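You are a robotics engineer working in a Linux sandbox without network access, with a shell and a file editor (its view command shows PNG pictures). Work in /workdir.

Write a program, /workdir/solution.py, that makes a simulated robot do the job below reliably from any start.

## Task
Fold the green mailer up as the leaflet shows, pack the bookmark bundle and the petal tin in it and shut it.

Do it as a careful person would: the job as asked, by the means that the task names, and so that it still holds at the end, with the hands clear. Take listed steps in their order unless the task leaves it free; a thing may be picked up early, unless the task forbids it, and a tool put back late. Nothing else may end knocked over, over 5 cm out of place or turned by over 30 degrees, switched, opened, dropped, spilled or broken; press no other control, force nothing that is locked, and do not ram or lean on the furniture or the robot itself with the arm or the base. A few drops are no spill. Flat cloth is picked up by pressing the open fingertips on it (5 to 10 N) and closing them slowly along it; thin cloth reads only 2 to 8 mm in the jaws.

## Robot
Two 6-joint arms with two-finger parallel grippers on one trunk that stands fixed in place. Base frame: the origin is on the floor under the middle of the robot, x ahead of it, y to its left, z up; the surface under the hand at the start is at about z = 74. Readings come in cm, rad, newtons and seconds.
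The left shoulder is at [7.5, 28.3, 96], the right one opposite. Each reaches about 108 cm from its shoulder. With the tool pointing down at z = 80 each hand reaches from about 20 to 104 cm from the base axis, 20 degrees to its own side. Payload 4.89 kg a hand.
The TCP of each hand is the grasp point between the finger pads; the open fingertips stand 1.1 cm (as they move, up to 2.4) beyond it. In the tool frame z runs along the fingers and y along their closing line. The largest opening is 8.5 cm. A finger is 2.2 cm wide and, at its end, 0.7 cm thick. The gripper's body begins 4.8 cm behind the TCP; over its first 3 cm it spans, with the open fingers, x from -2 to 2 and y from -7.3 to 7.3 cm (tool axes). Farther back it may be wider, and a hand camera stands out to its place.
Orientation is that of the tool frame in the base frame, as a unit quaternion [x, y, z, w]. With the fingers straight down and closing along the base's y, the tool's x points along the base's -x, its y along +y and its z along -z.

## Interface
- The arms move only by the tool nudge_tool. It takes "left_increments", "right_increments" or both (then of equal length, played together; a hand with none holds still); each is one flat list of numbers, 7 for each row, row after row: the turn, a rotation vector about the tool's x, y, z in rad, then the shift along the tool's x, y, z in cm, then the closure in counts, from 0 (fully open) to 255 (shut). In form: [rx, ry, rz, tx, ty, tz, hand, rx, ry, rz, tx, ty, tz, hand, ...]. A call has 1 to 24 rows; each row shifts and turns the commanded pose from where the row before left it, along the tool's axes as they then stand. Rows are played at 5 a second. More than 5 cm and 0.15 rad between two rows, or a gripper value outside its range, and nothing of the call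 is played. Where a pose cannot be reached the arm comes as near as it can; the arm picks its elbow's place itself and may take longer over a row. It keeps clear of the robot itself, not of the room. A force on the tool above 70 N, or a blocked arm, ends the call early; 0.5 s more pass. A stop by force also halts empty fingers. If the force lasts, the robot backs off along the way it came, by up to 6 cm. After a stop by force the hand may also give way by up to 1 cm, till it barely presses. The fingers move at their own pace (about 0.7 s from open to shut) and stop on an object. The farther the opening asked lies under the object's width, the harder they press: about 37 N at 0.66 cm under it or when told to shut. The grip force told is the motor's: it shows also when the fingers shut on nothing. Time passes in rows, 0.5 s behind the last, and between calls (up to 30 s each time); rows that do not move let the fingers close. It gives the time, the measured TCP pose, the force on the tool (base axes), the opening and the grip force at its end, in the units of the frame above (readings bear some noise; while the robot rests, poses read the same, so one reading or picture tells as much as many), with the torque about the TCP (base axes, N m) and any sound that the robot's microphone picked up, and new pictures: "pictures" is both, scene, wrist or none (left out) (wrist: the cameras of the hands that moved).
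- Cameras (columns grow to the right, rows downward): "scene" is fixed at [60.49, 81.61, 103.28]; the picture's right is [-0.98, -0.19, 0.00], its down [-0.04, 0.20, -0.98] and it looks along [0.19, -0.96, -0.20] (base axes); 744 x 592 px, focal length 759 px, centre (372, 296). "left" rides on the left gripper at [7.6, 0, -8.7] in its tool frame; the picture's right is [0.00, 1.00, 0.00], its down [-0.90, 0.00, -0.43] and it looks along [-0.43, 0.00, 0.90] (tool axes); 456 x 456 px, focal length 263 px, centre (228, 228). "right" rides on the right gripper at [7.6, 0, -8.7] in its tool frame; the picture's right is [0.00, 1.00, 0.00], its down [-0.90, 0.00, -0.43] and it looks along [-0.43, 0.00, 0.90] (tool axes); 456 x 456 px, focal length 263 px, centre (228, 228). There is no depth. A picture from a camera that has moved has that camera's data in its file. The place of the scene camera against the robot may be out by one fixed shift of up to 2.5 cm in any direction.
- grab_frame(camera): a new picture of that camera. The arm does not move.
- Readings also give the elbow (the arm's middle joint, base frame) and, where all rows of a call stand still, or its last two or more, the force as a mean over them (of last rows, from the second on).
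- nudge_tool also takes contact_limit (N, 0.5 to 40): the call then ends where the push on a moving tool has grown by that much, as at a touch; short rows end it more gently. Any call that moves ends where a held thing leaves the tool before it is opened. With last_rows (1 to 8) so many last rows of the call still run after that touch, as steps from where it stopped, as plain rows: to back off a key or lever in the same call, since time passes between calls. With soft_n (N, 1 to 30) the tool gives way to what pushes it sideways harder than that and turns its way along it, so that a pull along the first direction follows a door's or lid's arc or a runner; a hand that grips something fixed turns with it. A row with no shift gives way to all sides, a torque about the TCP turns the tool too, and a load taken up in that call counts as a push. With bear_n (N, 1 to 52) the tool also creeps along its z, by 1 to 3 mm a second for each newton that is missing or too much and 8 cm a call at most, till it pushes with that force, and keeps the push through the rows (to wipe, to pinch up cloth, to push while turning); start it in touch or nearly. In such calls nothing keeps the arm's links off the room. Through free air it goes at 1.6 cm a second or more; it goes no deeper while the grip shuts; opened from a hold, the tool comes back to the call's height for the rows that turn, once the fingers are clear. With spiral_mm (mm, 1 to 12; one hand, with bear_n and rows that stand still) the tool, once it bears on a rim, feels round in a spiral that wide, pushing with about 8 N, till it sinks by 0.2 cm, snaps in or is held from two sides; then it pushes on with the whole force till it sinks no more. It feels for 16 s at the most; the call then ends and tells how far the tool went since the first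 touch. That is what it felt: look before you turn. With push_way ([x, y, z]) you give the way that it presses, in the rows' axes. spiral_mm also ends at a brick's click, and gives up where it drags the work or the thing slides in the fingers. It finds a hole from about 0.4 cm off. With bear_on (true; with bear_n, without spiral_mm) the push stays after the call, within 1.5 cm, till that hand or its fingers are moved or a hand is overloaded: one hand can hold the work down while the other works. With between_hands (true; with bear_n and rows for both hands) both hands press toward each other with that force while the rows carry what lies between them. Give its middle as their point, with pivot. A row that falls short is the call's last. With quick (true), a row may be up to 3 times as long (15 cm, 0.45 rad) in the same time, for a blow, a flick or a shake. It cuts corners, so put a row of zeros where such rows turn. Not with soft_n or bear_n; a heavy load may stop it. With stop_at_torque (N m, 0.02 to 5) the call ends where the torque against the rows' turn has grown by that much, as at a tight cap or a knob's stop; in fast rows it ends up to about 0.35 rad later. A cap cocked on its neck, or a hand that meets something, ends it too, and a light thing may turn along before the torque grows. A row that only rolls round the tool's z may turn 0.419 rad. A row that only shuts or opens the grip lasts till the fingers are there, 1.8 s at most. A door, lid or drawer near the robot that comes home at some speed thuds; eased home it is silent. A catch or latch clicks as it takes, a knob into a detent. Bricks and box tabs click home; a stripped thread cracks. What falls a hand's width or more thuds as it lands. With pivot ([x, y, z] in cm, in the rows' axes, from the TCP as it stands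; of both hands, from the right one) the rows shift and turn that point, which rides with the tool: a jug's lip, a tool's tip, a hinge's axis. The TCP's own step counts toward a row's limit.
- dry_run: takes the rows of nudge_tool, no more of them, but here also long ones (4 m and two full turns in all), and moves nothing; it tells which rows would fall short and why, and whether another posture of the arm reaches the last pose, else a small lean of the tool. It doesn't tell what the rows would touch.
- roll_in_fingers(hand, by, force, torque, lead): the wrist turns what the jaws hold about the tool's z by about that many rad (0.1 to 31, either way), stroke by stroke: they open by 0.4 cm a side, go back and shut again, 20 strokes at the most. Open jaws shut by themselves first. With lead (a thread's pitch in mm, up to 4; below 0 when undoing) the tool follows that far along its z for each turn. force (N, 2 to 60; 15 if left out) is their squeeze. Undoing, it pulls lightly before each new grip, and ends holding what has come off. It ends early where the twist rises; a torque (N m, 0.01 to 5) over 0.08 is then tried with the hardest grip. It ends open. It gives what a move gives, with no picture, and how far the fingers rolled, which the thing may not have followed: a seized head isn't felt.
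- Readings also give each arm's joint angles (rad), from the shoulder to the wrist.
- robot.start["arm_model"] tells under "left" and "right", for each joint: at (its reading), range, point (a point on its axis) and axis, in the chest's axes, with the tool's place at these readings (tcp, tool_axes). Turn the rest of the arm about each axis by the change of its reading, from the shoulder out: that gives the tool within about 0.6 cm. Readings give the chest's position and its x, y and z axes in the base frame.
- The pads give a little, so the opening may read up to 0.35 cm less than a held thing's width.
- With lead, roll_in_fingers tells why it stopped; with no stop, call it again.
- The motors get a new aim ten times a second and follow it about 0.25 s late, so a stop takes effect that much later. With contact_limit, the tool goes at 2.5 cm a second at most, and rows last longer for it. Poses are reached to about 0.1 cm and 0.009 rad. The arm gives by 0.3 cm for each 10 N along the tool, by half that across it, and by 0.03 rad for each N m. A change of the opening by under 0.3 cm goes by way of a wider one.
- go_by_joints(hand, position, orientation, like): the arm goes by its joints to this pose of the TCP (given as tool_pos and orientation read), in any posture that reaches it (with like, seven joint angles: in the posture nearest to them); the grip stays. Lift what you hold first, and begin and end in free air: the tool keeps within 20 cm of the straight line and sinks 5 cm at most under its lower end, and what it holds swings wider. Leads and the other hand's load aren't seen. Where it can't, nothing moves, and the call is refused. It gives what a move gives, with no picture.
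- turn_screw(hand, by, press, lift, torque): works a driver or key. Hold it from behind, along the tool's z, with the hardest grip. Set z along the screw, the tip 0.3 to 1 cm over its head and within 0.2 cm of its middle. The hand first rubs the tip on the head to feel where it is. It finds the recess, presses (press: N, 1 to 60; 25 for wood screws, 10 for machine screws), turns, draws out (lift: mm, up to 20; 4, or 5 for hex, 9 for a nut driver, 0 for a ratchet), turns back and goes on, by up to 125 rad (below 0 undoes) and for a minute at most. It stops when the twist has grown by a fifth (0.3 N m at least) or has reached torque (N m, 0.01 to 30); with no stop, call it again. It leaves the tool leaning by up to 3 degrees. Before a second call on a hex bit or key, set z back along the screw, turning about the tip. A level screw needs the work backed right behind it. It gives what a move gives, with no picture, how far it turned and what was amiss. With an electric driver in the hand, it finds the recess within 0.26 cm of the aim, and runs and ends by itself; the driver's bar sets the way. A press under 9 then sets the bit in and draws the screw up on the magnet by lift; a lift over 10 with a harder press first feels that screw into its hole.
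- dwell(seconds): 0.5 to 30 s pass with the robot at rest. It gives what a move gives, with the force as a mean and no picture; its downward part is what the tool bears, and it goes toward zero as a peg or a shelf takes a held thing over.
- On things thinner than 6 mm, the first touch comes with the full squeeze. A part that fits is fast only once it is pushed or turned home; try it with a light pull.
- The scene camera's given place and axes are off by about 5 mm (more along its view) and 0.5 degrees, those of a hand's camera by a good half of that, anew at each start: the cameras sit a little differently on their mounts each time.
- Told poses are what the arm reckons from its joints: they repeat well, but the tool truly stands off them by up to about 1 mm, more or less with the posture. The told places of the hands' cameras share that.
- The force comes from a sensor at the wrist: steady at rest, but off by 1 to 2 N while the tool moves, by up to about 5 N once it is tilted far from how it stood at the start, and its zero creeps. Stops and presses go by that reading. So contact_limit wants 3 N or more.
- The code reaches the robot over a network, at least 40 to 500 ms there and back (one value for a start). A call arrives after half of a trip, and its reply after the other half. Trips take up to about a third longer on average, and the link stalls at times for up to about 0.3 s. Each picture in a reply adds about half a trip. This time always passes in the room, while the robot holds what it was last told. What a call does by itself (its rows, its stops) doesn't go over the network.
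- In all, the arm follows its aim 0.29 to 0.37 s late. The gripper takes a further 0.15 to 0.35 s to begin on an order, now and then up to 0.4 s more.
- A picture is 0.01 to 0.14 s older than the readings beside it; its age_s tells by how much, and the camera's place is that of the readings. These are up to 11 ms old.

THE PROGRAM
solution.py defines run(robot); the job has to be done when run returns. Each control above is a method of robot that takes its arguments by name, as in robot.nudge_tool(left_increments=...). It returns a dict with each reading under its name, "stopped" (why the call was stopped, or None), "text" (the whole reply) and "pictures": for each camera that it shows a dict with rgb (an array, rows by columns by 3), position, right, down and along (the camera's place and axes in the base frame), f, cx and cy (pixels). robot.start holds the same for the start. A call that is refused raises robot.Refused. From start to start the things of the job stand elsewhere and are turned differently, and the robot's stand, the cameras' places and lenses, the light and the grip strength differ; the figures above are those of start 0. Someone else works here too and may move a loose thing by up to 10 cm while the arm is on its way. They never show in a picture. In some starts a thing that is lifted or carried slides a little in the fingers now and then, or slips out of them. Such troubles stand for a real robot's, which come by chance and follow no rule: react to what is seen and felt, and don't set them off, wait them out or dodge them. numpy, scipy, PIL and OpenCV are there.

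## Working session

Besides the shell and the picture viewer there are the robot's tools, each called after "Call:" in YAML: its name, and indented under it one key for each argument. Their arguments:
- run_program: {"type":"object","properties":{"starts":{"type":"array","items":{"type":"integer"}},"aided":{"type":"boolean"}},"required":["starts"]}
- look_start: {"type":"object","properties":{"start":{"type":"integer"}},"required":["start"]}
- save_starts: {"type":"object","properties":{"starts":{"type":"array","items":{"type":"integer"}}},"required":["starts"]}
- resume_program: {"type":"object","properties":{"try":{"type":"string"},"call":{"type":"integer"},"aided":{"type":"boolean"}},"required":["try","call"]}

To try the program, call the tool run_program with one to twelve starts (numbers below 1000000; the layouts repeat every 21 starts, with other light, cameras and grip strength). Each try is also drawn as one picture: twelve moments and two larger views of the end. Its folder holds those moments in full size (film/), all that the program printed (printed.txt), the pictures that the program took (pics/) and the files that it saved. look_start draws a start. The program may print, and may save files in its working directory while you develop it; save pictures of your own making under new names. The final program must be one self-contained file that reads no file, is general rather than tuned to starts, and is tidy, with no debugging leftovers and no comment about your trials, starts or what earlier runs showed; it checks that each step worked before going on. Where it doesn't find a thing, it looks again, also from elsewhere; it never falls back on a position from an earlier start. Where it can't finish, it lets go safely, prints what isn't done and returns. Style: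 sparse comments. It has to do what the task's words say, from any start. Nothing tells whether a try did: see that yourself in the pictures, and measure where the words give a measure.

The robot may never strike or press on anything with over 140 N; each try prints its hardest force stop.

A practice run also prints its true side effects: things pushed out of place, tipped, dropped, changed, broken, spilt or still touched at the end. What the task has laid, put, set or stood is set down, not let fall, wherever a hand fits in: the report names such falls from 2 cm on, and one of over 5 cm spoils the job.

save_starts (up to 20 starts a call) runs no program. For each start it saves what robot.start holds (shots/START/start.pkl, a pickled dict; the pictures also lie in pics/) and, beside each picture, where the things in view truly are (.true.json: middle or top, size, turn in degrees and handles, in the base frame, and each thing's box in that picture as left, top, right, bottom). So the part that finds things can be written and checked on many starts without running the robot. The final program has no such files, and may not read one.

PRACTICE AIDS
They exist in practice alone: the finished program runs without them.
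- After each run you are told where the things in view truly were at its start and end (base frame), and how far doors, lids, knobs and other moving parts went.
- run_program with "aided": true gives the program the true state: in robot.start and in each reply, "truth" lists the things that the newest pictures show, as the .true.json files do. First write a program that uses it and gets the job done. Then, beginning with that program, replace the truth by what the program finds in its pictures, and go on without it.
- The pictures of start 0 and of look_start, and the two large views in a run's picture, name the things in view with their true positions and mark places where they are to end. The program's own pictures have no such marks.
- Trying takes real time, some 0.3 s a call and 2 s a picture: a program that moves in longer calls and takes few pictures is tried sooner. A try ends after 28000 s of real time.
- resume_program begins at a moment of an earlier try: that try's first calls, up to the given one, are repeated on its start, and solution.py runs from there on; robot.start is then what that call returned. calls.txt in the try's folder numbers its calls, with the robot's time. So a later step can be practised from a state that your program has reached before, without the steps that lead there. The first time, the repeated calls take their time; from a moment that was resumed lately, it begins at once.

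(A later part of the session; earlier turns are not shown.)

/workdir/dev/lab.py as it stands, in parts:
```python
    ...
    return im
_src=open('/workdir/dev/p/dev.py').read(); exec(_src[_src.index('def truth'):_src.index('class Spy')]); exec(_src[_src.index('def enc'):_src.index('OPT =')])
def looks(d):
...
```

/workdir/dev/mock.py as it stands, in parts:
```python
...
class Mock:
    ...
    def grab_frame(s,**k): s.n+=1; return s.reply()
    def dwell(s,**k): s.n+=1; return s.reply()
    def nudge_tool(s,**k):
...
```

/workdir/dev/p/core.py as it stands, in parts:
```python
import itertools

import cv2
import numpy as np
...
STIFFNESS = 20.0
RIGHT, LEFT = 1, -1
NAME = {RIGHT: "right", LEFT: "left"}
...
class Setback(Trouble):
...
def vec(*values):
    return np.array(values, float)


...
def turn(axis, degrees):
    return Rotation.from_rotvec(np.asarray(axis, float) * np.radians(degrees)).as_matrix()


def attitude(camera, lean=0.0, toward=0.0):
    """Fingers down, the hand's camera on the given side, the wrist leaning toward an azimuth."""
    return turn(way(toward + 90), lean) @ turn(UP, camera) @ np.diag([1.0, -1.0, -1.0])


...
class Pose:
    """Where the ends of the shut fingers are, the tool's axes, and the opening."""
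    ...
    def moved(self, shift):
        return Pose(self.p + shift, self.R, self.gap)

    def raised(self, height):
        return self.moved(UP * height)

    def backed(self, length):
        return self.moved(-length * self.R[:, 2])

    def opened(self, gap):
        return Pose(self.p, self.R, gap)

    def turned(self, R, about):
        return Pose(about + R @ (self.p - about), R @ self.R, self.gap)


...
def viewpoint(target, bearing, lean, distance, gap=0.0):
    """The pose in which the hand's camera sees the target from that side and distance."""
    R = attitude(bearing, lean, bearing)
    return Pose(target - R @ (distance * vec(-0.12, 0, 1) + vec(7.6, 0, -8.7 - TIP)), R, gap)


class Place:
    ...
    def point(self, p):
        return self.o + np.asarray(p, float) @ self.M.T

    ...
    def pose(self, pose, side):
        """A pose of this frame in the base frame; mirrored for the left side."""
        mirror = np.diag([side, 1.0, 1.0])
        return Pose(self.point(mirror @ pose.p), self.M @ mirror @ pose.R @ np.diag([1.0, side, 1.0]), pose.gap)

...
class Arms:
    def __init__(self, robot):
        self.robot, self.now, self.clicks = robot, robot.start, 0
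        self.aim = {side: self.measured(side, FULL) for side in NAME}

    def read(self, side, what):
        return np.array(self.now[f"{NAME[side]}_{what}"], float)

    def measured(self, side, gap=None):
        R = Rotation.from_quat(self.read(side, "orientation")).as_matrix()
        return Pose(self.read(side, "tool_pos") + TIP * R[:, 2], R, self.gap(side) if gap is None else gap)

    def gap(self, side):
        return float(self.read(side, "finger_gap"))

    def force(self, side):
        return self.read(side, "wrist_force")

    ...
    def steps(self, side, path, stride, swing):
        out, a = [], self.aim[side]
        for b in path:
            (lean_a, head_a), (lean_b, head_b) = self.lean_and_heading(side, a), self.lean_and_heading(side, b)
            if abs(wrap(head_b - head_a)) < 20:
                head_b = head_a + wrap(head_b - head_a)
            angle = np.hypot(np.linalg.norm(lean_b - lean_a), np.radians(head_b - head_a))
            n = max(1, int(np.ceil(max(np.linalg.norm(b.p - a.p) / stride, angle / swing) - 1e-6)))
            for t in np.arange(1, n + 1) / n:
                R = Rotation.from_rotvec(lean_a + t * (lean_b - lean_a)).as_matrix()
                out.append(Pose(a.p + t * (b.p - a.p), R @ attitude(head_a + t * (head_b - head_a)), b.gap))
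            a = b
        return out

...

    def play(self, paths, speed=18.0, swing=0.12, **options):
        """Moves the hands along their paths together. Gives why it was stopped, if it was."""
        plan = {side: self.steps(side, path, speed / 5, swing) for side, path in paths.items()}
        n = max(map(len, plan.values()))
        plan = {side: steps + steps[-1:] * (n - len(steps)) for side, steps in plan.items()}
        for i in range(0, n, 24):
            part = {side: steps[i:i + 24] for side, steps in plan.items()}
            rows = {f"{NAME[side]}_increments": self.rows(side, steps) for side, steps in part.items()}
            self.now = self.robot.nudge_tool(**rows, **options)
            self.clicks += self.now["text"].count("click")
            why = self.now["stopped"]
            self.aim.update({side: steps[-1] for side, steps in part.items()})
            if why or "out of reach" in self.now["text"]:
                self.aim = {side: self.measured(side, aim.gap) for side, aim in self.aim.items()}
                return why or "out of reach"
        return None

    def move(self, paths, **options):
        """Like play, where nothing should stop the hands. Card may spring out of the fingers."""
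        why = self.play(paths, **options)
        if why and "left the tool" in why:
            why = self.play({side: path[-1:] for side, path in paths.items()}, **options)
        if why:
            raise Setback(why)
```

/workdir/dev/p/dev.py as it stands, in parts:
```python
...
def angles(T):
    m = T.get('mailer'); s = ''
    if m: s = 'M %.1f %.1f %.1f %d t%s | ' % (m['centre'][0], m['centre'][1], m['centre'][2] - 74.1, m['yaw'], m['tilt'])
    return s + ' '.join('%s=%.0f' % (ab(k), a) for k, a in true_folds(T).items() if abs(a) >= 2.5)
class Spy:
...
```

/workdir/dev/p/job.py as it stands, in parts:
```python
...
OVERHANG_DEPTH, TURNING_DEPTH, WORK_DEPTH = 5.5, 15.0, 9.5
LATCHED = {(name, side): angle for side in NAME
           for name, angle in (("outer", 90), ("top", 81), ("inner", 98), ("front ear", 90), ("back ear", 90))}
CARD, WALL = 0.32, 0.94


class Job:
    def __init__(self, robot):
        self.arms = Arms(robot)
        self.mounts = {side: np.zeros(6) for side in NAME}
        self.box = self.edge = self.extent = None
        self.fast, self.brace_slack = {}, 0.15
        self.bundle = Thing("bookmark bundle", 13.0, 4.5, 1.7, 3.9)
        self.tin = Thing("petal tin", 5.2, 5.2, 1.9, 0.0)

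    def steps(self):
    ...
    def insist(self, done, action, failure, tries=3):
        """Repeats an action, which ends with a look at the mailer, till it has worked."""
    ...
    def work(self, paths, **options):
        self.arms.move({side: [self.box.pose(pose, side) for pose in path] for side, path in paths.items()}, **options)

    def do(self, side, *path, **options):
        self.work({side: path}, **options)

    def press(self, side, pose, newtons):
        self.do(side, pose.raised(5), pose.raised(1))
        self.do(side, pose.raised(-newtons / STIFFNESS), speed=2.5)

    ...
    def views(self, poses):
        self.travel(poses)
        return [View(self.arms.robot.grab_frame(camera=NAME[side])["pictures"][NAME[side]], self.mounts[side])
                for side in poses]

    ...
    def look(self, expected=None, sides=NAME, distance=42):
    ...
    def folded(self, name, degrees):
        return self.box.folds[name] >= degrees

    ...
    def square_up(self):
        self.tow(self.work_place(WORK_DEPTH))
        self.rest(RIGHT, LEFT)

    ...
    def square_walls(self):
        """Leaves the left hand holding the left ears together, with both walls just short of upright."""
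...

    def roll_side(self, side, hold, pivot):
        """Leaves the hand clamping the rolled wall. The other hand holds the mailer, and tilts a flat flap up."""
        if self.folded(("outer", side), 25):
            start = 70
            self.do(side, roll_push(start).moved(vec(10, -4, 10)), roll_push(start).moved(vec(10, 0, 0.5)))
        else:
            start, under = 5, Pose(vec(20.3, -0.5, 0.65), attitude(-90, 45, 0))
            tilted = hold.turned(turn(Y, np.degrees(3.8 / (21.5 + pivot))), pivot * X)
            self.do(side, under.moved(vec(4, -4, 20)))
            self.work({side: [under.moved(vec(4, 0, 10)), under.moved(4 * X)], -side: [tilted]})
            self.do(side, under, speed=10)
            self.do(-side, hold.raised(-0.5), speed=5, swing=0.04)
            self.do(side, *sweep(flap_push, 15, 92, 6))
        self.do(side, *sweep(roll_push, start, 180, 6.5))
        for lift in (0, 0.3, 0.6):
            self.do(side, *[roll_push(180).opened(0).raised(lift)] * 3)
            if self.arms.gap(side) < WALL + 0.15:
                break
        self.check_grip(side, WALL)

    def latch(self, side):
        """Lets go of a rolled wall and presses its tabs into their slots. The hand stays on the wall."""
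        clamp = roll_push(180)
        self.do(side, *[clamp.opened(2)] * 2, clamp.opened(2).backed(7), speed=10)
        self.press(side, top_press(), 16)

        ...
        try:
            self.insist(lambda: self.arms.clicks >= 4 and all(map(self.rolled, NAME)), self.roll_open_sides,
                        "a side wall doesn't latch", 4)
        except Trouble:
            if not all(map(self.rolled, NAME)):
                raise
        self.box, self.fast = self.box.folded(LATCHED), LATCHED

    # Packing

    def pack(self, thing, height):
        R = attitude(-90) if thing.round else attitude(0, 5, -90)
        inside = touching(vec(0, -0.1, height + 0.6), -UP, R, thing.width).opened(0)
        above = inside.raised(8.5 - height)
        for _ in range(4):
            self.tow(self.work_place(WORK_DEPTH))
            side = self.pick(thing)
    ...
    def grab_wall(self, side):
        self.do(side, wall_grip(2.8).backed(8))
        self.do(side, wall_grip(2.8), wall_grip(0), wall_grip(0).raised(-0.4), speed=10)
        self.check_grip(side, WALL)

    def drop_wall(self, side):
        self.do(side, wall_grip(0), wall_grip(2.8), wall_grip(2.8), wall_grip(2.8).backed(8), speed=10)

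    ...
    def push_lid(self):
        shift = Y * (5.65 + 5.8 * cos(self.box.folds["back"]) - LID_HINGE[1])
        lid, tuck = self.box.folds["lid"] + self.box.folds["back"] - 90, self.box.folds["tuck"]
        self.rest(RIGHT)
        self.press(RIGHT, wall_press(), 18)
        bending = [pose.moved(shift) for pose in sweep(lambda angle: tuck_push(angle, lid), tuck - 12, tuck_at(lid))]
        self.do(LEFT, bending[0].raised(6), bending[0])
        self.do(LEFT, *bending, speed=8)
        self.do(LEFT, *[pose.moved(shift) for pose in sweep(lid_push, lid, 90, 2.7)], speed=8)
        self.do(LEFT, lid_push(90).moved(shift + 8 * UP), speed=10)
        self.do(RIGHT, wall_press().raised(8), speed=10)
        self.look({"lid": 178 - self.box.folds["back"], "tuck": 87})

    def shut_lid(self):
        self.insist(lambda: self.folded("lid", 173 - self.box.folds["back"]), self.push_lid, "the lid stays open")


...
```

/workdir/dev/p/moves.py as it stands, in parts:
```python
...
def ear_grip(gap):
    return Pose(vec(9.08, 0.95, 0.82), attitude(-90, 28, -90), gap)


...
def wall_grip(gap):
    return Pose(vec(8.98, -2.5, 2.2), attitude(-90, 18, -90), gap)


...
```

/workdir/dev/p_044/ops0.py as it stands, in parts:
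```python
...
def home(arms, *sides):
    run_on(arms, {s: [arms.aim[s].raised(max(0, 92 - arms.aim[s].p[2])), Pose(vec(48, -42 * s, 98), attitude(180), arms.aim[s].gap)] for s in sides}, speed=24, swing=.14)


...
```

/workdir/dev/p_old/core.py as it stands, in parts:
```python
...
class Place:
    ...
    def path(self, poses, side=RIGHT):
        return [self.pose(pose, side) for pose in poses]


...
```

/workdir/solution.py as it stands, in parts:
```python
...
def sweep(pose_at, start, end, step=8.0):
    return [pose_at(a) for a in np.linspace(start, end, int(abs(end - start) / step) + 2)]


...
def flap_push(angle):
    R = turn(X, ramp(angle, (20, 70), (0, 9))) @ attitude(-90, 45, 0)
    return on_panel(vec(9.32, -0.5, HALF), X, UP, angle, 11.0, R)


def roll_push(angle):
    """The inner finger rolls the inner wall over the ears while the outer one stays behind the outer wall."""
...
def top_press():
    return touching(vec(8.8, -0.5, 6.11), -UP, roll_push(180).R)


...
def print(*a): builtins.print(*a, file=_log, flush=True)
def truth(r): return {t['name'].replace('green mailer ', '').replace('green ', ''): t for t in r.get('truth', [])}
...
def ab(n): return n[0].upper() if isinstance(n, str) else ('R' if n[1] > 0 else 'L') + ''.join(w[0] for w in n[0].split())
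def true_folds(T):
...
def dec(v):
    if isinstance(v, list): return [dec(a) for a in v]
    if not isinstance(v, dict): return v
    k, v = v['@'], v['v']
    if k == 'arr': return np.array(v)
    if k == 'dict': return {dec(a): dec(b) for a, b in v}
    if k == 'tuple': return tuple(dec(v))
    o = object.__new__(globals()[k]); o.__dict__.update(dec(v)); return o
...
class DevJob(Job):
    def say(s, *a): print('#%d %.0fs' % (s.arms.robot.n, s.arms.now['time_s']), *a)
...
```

```bash
cd /workdir/dev; python3 - <<'E'
def sub(f,a,b):
    s=open(f).read(); assert s.count(a)==1,(f,a,s.count(a)); open(f,'w').write(s.replace(a,b))
C='p/core.py'
sub(C,'import itertools\n','import itertools\nimport re\n')
sub(C,'''            angle = np.hypot(np.linalg.norm(lean_b - lean_a), np.radians(head_b - head_a))
''','''            leaning, turning = np.linalg.norm(lean_b - lean_a), np.radians(abs(head_b - head_a))
            coupling = max(np.linalg.norm(lean_a), np.linalg.norm(lean_b))
            angle = np.sqrt(leaning ** 2 + turning ** 2 + coupling * leaning * turning)
''')
s=open(C).read(); a=s.index('    def play(')
s=s[:a]+'''    def play(self, paths, speed=18.0, swing=0.12, **options):
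        """Moves the hands along their paths together. Gives why it was stopped, if it was."""
        plan = {side: self.steps(side, path, speed / 5, swing) for side, path in paths.items()}
        n = max(map(len, plan.values()))
        plan = {side: steps + steps[-1:] * (n - len(steps)) for side, steps in plan.items()}
        for i in range(0, n, 24):
            part = {side: steps[i:i + 24] for side, steps in plan.items()}
            rows = {f"{NAME[side]}_increments": self.rows(side, steps) for side, steps in part.items()}
            self.now = self.robot.nudge_tool(**rows, **options)
            self.clicks += self.now["text"].count("click")
            why = self.now["stopped"] or "out of reach" in self.now["text"] and "out of reach"
            if why:
                row = min(i + int(next(iter(re.findall(r"row (\\d+)", why)), 1)), n)
                self.left_over = {side: plan[side][row - 1:] if side in plan else [self.aim[side]] for side in NAME}
                self.aim = {side: self.measured(side, path[0].gap) for side, path in self.left_over.items()}
                return why
            self.aim.update({side: steps[-1] for side, steps in part.items()})
        return None

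    def move(self, paths, **options):
        """Like play, where nothing should stop the hands. It goes on where card springs out of the fingers."""
        for _ in range(4):
            why, paths = self.play(paths, **options), self.left_over
            if not why:
                return
            if "left the tool" not in why:
                break
        raise Setback(why)
'''
s=s.replace('self.robot, self.now, self.clicks = robot, robot.start, 0','self.robot, self.now, self.clicks, self.left_over = robot, robot.start, 0, {}')
open(C,'w').write(s)
sub('p/job.py','self.fast, self.brace_slack = {}, 0.15','self.fast, self.brace_slack = {}, 0.0')
E
./mk final; cd ..; python3 - <<'E'
import sys; sys.path.insert(0,'/workdir')
import solution as m, numpy as np
rng=np.random.default_rng(0); A=object.__new__(m.Arms); worst=0; wp=0
for k in range(3000):
    P=[m.Pose(m.vec(rng.uniform(50,90),rng.uniform(-30,30),90)+0*rng.normal(size=3),m.attitude(rng.uniform(-180,180),rng.uniform(0,80),rng.uniform(-180,180))) for _ in range(2)]
    A.aim={1:P[0]}; r=np.reshape(A.rows(1,A.steps(1,[P[1]],4.4,.145)),(-1,7)); worst=max(worst,np.linalg.norm(r[:,:3],axis=1).max()); wp=max(wp,np.linalg.norm(r[:,3:6],axis=1).max())
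print(worst,wp)
E
sed -n 150,161p runs/046_start45/calls.txt
cat > tmp/x.py <<'E'
CK['n'] = 157
LK = json.loads('''%s''')
def _steps(s):
    def st(tag):
        T = true_folds(truth(s.arms.robot.grab_frame(camera='scene'))); a = s.arms
        s.say(tag, ' '.join('%%s F%%s g%%.2f z%%.2f' %% (NAME[h][0], np.round(s.box.M.T @ a.force(h)).astype(int), a.gap(h), a.measured(h).p[2] - 74) for h in NAME), ' '.join('%%s=%%.1f' %% (ab(k), v) for k, v in T.items() if k[0] in ('top', 'inner') or k == 'back'))
    def go():
        s.box = dec(LK)['after']; c = roll_push(180)
        s.arms.aim = {RIGHT: s.box.pose(c.opened(0).raised(-0.5), RIGHT), LEFT: s.box.pose(flap_push(92), LEFT)}
        st('start'); s.do(LEFT, *sweep(roll_push, 5, 180, 6.5)); st('rolled')
        s.do(LEFT, *[c.opened(0.62)] * 2); st('light')
        for d in (0.4, 0.8, 1.2, 1.6):
            s.do(LEFT, c.opened(0.62).raised(-d), speed=3); st('down %%.1f' %% d)
        s.do(LEFT, c.opened(2).raised(-0.6), c.opened(2).raised(-0.6)); st('open'); s.do(LEFT, c.opened(2).backed(7), speed=10)
        s.press(LEFT, top_press(), 16); st('press 16'); s.do(LEFT, top_press().raised(-1.4), speed=3); st('press 28')
        s.do(RIGHT, *[c.opened(0.62).raised(-0.5)] * 2); st('R light')
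        for d in (0.9, 1.3, 1.7):
            s.do(RIGHT, c.opened(0.62).raised(-d), speed=3); st('R down %%.1f' %% d)
        s.latch(RIGHT); st('R press 16'); s.do(RIGHT, top_press().raised(-1.4), speed=3); st('R press 28')
        s.arms.robot.dwell(seconds=3); st('wait')
        s.work({h: [top_press().raised(5)] for h in NAME}, speed=10); st('off')
        s.views({LEFT: viewpoint(s.box.point(vec(8.6, 0, 0.5)), 150, 35, 20)})
    return [('x', go)] * 7
DevJob.steps = _steps
E
python3 - <<'E'
s=open('/workdir/tmp/x.py').read(); open('/workdir/tmp/x.py','w').write(s % open('/workdir/runs/046_start45/look_143.json').read())
E
cd dev; EXTRA=tmp/x.py ./mk "" 046_start45 6
```

```text
0.14459545410699517 4.551441763439588
150 407.3 s nudge_tool
151 409.0 s nudge_tool
152 411.8 s nudge_tool
153 414.1 s nudge_tool
154 416.1 s nudge_tool
155 417.2 s nudge_tool
156 418.8 s nudge_tool
157 422.3 s nudge_tool
158 428.2 s nudge_tool
159 429.8 s nudge_tool
160 431.4 s nudge_tool
161 434.1 s nudge_tool
resume 046_start45 122
```

Call:
resume_program:
  try: "046_start45"
  call: 157
  aided: true

```text
start 45: the program ran to its end; ended at 467 s after 41 calls; force stops 1, the hardest at 88 N; side effects: none; picture: runs/047_start45/film.png
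truly, at the start (base frame, cm): green mailer middle [80.2, -22.5, 74.1], turned 22.0 degrees; bookmark bundle middle [79.6, 24.1, 74.8], turned 62.0 degrees; green mailer inside top [80.1, -22.1, 74.3], turned 22.0 degrees; petal tin middle [75.2, -43.4, 74.9], turned 10.0 degrees; green mailer left inner wall middle [63.0, -29.6, 74.1], turned to 0.0 degrees (shut 90.0, open 0.0); green mailer left wall top middle [65.9, -28.4, 74.1], turned to 0.0 degrees (shut 90.0, open 0.0); green mailer left outer wall middle [68.9, -27.1, 74.1], turned to -0.0 degrees (shut 90.0, open 0.0); green mailer left back ear middle [66.4, -19.1, 74.1], turned to 0.0 degrees (shut 90.0, open 0.0); green mailer left front ear middle [72.8, -34.6, 74.1], turned to -0.0 degrees (shut 90.0, open 0.0); green mailer left lid wing middle [64.2, -10.7, 74.1], turned to 0.0 degrees (shut 90.0, open 0.0); green mailer tuck flap middle [70.8, 0.6, 74.1], turned to -0.0 degrees (shut 90.0, open 0.0); green mailer back wall middle [77.0, -14.6, 74.1], turned to -0.0 degrees (shut 90.0, open 0.0); green mailer front wall middle [83.5, -30.4, 74.1], turned to 0.0 degrees (shut 90.0, open 0.0); green mailer lid middle [73.8, -6.8, 74.1], turned to -0.0 degrees (shut 90.0, open 0.0); green mailer right lid wing middle [83.3, -2.8, 74.1], turned to 0.0 degrees (shut 90.0, open 0.0)
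truly, at the end (base frame, cm): green mailer middle [69.1, 6.5, 74.1], turned -89.0 degrees; bookmark bundle middle [88.7, 38.4, 74.8], turned 62.0 degrees; green mailer inside top [69.5, 6.5, 74.3], turned -89.0 degrees; petal tin middle [75.2, -43.4, 74.9], turned 10.0 degrees; green mailer right wall top middle [69.2, -2.5, 80.0], turned to 88.4 degrees (shut 90.0, open 0.0); green mailer right lid wing middle [75.9, -3.7, 85.5], turned to 0.1 degrees (shut 90.0, open 0.0); green mailer lid middle [75.7, 6.6, 85.4], turned to 0.2 degrees (shut 90.0, open 0.0); green mailer right outer wall middle [69.2, -2.8, 77.1], turned to 89.5 degrees (shut 90.0, open 0.0); green mailer right inner wall middle [69.2, -2.1, 77.1], turned to 90.9 degrees (shut 90.0, open 0.0); green mailer right front ear middle [65.8, -2.5, 77.1], turned to 89.4 degrees (shut 90.0, open 0.0); green mailer tuck flap middle [76.4, 6.6, 93.4], turned to 0.5 degrees (shut 90.0, open 0.0); green mailer right back ear middle [72.6, -2.4, 77.1], turned to 89.4 degrees (shut 90.0, open 0.0); green mailer front wall middle [63.2, 6.5, 77.0], turned to 85.6 degrees (shut 90.0, open 0.0); green mailer back wall middle [75.0, 6.6, 77.1], turned to 84.7 degrees (shut 90.0, open 0.0); green mailer left wall top middle [69.0, 15.6, 79.9], turned to 91.3 degrees (shut 90.0, open 0.0); green mailer left lid wing middle [75.6, 16.9, 85.5], turned to 0.1 degrees (shut 90.0, open 0.0)
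truly, parts that move: green mailer left inner wall turns from 90 (shut) to 0 (open) degrees: 0 at the start, 0 to 111 on the way, 88 at the end; green mailer left wall top turns from 90 (shut) to 0 (open) degrees: 0 at the start, 0 to 92.1 on the way, 91.3 at the end; green mailer left outer wall turns from 90 (shut) to 0 (open) degrees: -0 at the start, -1.1 to 90.4 on the way, 89.5 at the end; green mailer left back ear turns from 90 (shut) to 0 (open) degrees: 0 at the start, -3.2 to 162.2 on the way, 89.4 at the end; green mailer left front ear turns from 90 (shut) to 0 (open) degrees: -0 at the start, -4.6 to 163.3 on the way, 89.4 at the end; green mailer left lid wing turns from 90 (shut) to 0 (open) degrees: 0 at the start, 0 to 0.3 on the way, 0.1 at the end; green mailer tuck flap turns from 90 (shut) to 0 (open) degrees: -0 at the start, -0 to 1.1 on the way, 0.5 at the end; green mailer back wall turns from 90 (shut) to 0 (open) degrees: -0 at the start, -0.5 to 136.6 on the way, 84.7 at the end
```

```bash
cd /workdir; dev/last 200
```

```text
#158 422s start r F[2 -3 15] g0.92 z2.07 l F[0 0 1] g0.00 z11.10 Rt=71.7 Ri=108.5 Lt=6.1 Li=5.4 B=82.0
#161 430s rolled r F[1 -1 15] g0.92 z2.05 l F[-2 -2 8] g0.92 z1.91 Rt=73.0 Ri=107.2 Lt=74.9 Li=105.3 B=84.0
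#163 432s light r F[1 -2 16] g0.92 z2.05 l F[-1 -1 6] g0.95 z1.82 Rt=73.1 Ri=107.1 Lt=76.1 Li=104.2 B=84.0
#165 433s down 0.4 r F[1 -1 15] g0.92 z2.05 l F[-2 -3 14] g0.95 z1.81 Rt=73.1 Ri=107.1 Lt=76.1 Li=104.2 B=84.0
#167 434s down 0.8 r F[0 -1 14] g0.92 z2.05 l F[-4 -6 22] g0.95 z1.79 Rt=73.1 Ri=107.0 Lt=77.8 Li=102.6 B=84.0
 #168 NOTE heard: click, click
#169 435s down 1.2 r F[1 -1 14] g0.92 z2.05 l F[-2 -5 26] g0.95 z1.57 Rt=73.2 Ri=107.0 Lt=80.5 Li=99.9 B=84.0
#171 437s down 1.6 r F[1 -1 15] g0.92 z2.05 l F[-1 -1 19] g0.92 z0.88 Rt=73.3 Ri=106.9 Lt=81.2 Li=99.2 B=84.0
#173 439s open r F[0 -1 15] g0.92 z2.04 l F[1 0 -2] g1.97 z0.88 Rt=73.3 Ri=106.9 Lt=80.6 Li=98.6 B=84.0
#177 444s press 16 r F[0 0 14] g0.92 z2.04 l F[1 -2 17] g0.00 z6.28 Rt=73.5 Ri=106.7 Lt=82.1 Li=97.1 B=83.0
#179 445s press 28 r F[0 1 14] g0.92 z2.04 l F[1 -5 28] g0.00 z6.22 Rt=73.6 Ri=106.6 Lt=87.8 Li=91.8 B=84.0
#181 448s R light r F[1 -2 2] g0.92 z2.04 l F[1 -5 27] g0.00 z6.20 Rt=73.6 Ri=106.6 Lt=90.2 Li=90.2 B=85.0
#183 450s R down 0.9 r F[2 -3 22] g0.92 z2.03 l F[2 -4 27] g0.00 z6.19 Rt=73.9 Ri=106.3 Lt=90.6 Li=89.9 B=86.0
 #184 NOTE heard: click, click
#185 451s R down 1.3 r F[3 -4 28] g0.95 z1.94 l F[1 -3 27] g0.00 z6.19 Rt=80.6 Ri=99.8 Lt=90.8 Li=89.6 B=86.0
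#187 453s R down 1.7 r F[0 -1 17] g0.92 z0.96 l F[1 -4 28] g0.00 z6.18 Rt=81.3 Ri=99.1 Lt=91.1 Li=89.3 B=86.0
#191 458s R press 16 r F[0 -3 12] g0.00 z6.31 l F[1 -3 27] g0.00 z6.14 Rt=80.3 Ri=98.9 Lt=91.9 Li=88.5 B=86.0
#193 459s R press 28 r F[0 -7 23] g0.00 z6.19 l F[1 -2 26] g0.00 z6.15 Rt=88.9 Ri=91.6 Lt=92.0 Li=88.5 B=86.0
#195 459s wait r F[0 -7 23] g0.00 z6.19 l F[1 -2 26] g0.00 z6.15 Rt=89.7 Ri=90.8 Lt=92.1 Li=88.3 B=86.0
#197 465s off r F[0 0 -1] g0.00 z11.34 l F[1 0 -1] g0.00 z11.11 Rt=88.4 Ri=90.9 Lt=91.3 Li=88.0 B=86.0
 #198 NOTE stopped in row 8 (left hand): the force on the tool passed its limit at 88 N (the readings are from after the stop) (hand on the other arm)
#198 467s TROUBLE Setback('stopped in row 8 (left hand): the force on the tool passed its limit at 88 N (the readings are from after the stop) (hand on the other arm); the commanded pose is now the me
```

```bash
cd /workdir/dev; python3 - <<'E'
def sub(f,a,b):
    s=open(f).read(); assert s.count(a)==1,(f,a,s.count(a)); open(f,'w').write(s.replace(a,b))
J='p/job.py'
s=open(J).read()
a=s.index('    def roll_side('); b=s.index('    # Packing')
s=s[:a]+'''    def lift_flap(self, side, hold, pivot):
        """The holding hand tilts the mailer so that a finger gets under the flat side flap and raises it."""
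        under = Pose(vec(20.3, -0.5, 0.65), attitude(-90, 45, 0))
        tilted = hold.turned(turn(Y, np.degrees(3.8 / (21.5 + pivot))), pivot * X)
        self.do(side, under.moved(vec(4, -4, 20)))
        self.work({side: [under.moved(vec(4, 0, 10)), under.moved(4 * X)], -side: [tilted]})
        self.do(side, under, speed=10)
        self.do(-side, hold.raised(-0.5), speed=5, swing=0.04)
        self.do(side, *sweep(flap_push, 15, 92, 6))

    def seat_tabs(self, side):
        """Squeezes the rolled wall lightly and strokes down it, which draws its tabs into their slots."""
        clamp, clicks = roll_push(180).opened(WALL - 0.32), self.arms.clicks
        for lift in (0, 0.3, 0.6):
            self.do(side, *[clamp.opened(0).raised(lift)] * 3)
            if self.arms.gap(side) < WALL + 0.15:
                self.do(side, clamp, clamp)
                self.do(side, clamp.raised(-1.7), speed=1.5)
                break
        return self.arms.clicks > clicks

    def roll_side(self, side, hold, pivot):
        clamp, clicks = roll_push(180), self.arms.clicks
        if self.folded(("outer", side), 25):
            start = 70
            self.do(side, roll_push(start).moved(vec(10, -4, 10)), roll_push(start).moved(vec(10, 0, 0.5)))
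        else:
            start = 5
            self.lift_flap(side, hold, pivot)
        self.do(side, *sweep(roll_push, start, 180, 6.5))
        self.seat_tabs(side)
        for _ in range(2):
            if self.arms.clicks == clicks:
                self.do(side, *[self.box.unplace(self.arms.aim[side], side).opened(2)] * 2)
        self.do(side, *[clamp.opened(2).raised(-1)] * 2, clamp.opened(2).backed(7), speed=10)

'''+s[b:]
# final form
s=open(J).read()
a=s.index('    def roll_side('); b=s.index('    # Packing')
s=s[:a]+'''    def lift_flap(self, side, hold, pivot):
        """The holding hand tilts the mailer so that a finger gets under the flat side flap and raises it."""
        under = Pose(vec(20.3, -0.5, 0.65), attitude(-90, 45, 0))
        tilted = hold.turned(turn(Y, np.degrees(3.8 / (21.5 + pivot))), pivot * X)
        self.do(side, under.moved(vec(4, -4, 20)))
        self.work({side: [under.moved(vec(4, 0, 10)), under.moved(4 * X)], -side: [tilted]})
        self.do(side, under, speed=10)
        self.do(-side, hold.raised(-0.5), speed=5, swing=0.04)
        self.do(side, *sweep(flap_push, 15, 92, 6))

    def seat_tabs(self, side):
        """Squeezes the rolled wall lightly and strokes down it, which draws its tabs into their slots."""
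        clamp = roll_push(180).opened(WALL - 0.32)
        for lift in (0, 0.3, 0.6):
            self.do(side, *[clamp.opened(0).raised(lift)] * 3)
            if self.arms.gap(side) < WALL + 0.15:
                self.do(side, clamp, clamp)
                self.do(side, clamp.raised(-1.7), speed=1.5)
                self.do(side, *[clamp.raised(-1).opened(2)] * 2)
                return

    def roll_side(self, side, hold, pivot):
        """Rolls a side wall in till its tabs click, and presses it home. The other hand holds the mailer."""
        start, clicks = 70 if self.folded(("outer", side), 25) else 5, self.arms.clicks
        if start == 5:
            self.lift_flap(side, hold, pivot)
        else:
            self.do(side, roll_push(start).moved(vec(10, -4, 10)), roll_push(start).moved(vec(10, 0, 0.5)))
        for unrolling in ([], sweep(roll_push, 165, 120), sweep(roll_push, 165, 120)):
            self.do(side, *unrolling, *sweep(roll_push, 120 if unrolling else start, 180, 6.5))
            self.seat_tabs(side)
            if self.arms.clicks > clicks:
                break
        self.do(side, roll_push(180).opened(2).backed(7), speed=10)
        self.press(side, top_press(), 30)
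        self.do(side, *[top_press().raised(-30 / STIFFNESS)] * 5, top_press().raised(5), speed=10)

    def rolled(self, side):
        return self.folded(("outer", side), 82) and self.box.folds["top", side] + self.box.folds["inner", side] > 165

    def roll_right(self):
        self.square_up()
        self.square_walls()
        self.roll_side(RIGHT, ear_grip(0), 21.5)
        self.do(LEFT, ear_grip(0), ear_grip(2), ear_grip(2), ear_grip(2).backed(9), speed=10)
        self.look(latched(RIGHT) | {("front ear", LEFT): 85, ("back ear", LEFT): 85})

    def roll_left(self):
        self.square_up()
        self.grab_wall(RIGHT)
        self.roll_side(LEFT, wall_grip(0), 9.47)
        self.drop_wall(RIGHT)
        self.look(latched(LEFT))

    def roll_sides(self):
        for side, roll in ((RIGHT, self.roll_right), (LEFT, self.roll_left)):
            self.insist(lambda: self.rolled(side), roll, f"the {NAME[side]} wall doesn't latch", 5)
            self.box, self.fast = self.box.folded(latched(side)), self.fast | latched(side)

'''+s[b:]
a=s.index('LATCHED = '); b=s.index('CARD, WALL')
s=s[:a]+s[b:]
s=s.replace('''CARD, WALL = 0.32, 0.94

''','''CARD, WALL = 0.32, 0.94


def latched(side):
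    return {(name, side): 89.7 for name in ("outer", "top", "inner", "front ear", "back ear")}

''')
s=s.replace('self.folded("lid", 173 - self.box.folds["back"])','self.folded("lid", 166 - self.box.folds["back"])')
s=s.replace('self.look({"lid": 178 - self.box.folds["back"], "tuck": 87})','self.look({"lid": 179 - self.box.folds["back"], "tuck": 85})')
open(J,'w').write(s)
sub('p/dev.py',"""' '.join('%s=%.0f' % (ab(k), a) for k, a in true_folds(T).items() if abs(a) >= 2.5)""","""' '.join('%s=%.0f' % (ab(k), a) for k, a in true_folds(T).items() if abs(a) >= 2.5 and not (k[0] in ('outer', 'top', 'inner', 'front ear', 'back ear', 'wing') and abs(a - 90) < 3))""")
E
./mk final; python3 mock.py 6 99 4 2>&1 | cut -c1-150 | grep -v square_walls | head -40; ./mk "snap=('seat_tabs',)"
```

```text
   carry bookmark bundle [91. 37.] [69.  6.]
   draw (1, np.float64(-178.75237625774133), array([-6.88454304,  1.26612286,  0.        ]))
   carry petal tin [ 88. -18.] [69.  6.]
  call 194 push_wing:4<push_lid_flaps:4<fold_lid_flaps:1 r card 1.9
  call 212 press:1<push_lid:4<shut_lid:1 r card 1.2
  call 214 push_lid:6<shut_lid:1 l card 0.8
layout 4 calls 220 time 578
```

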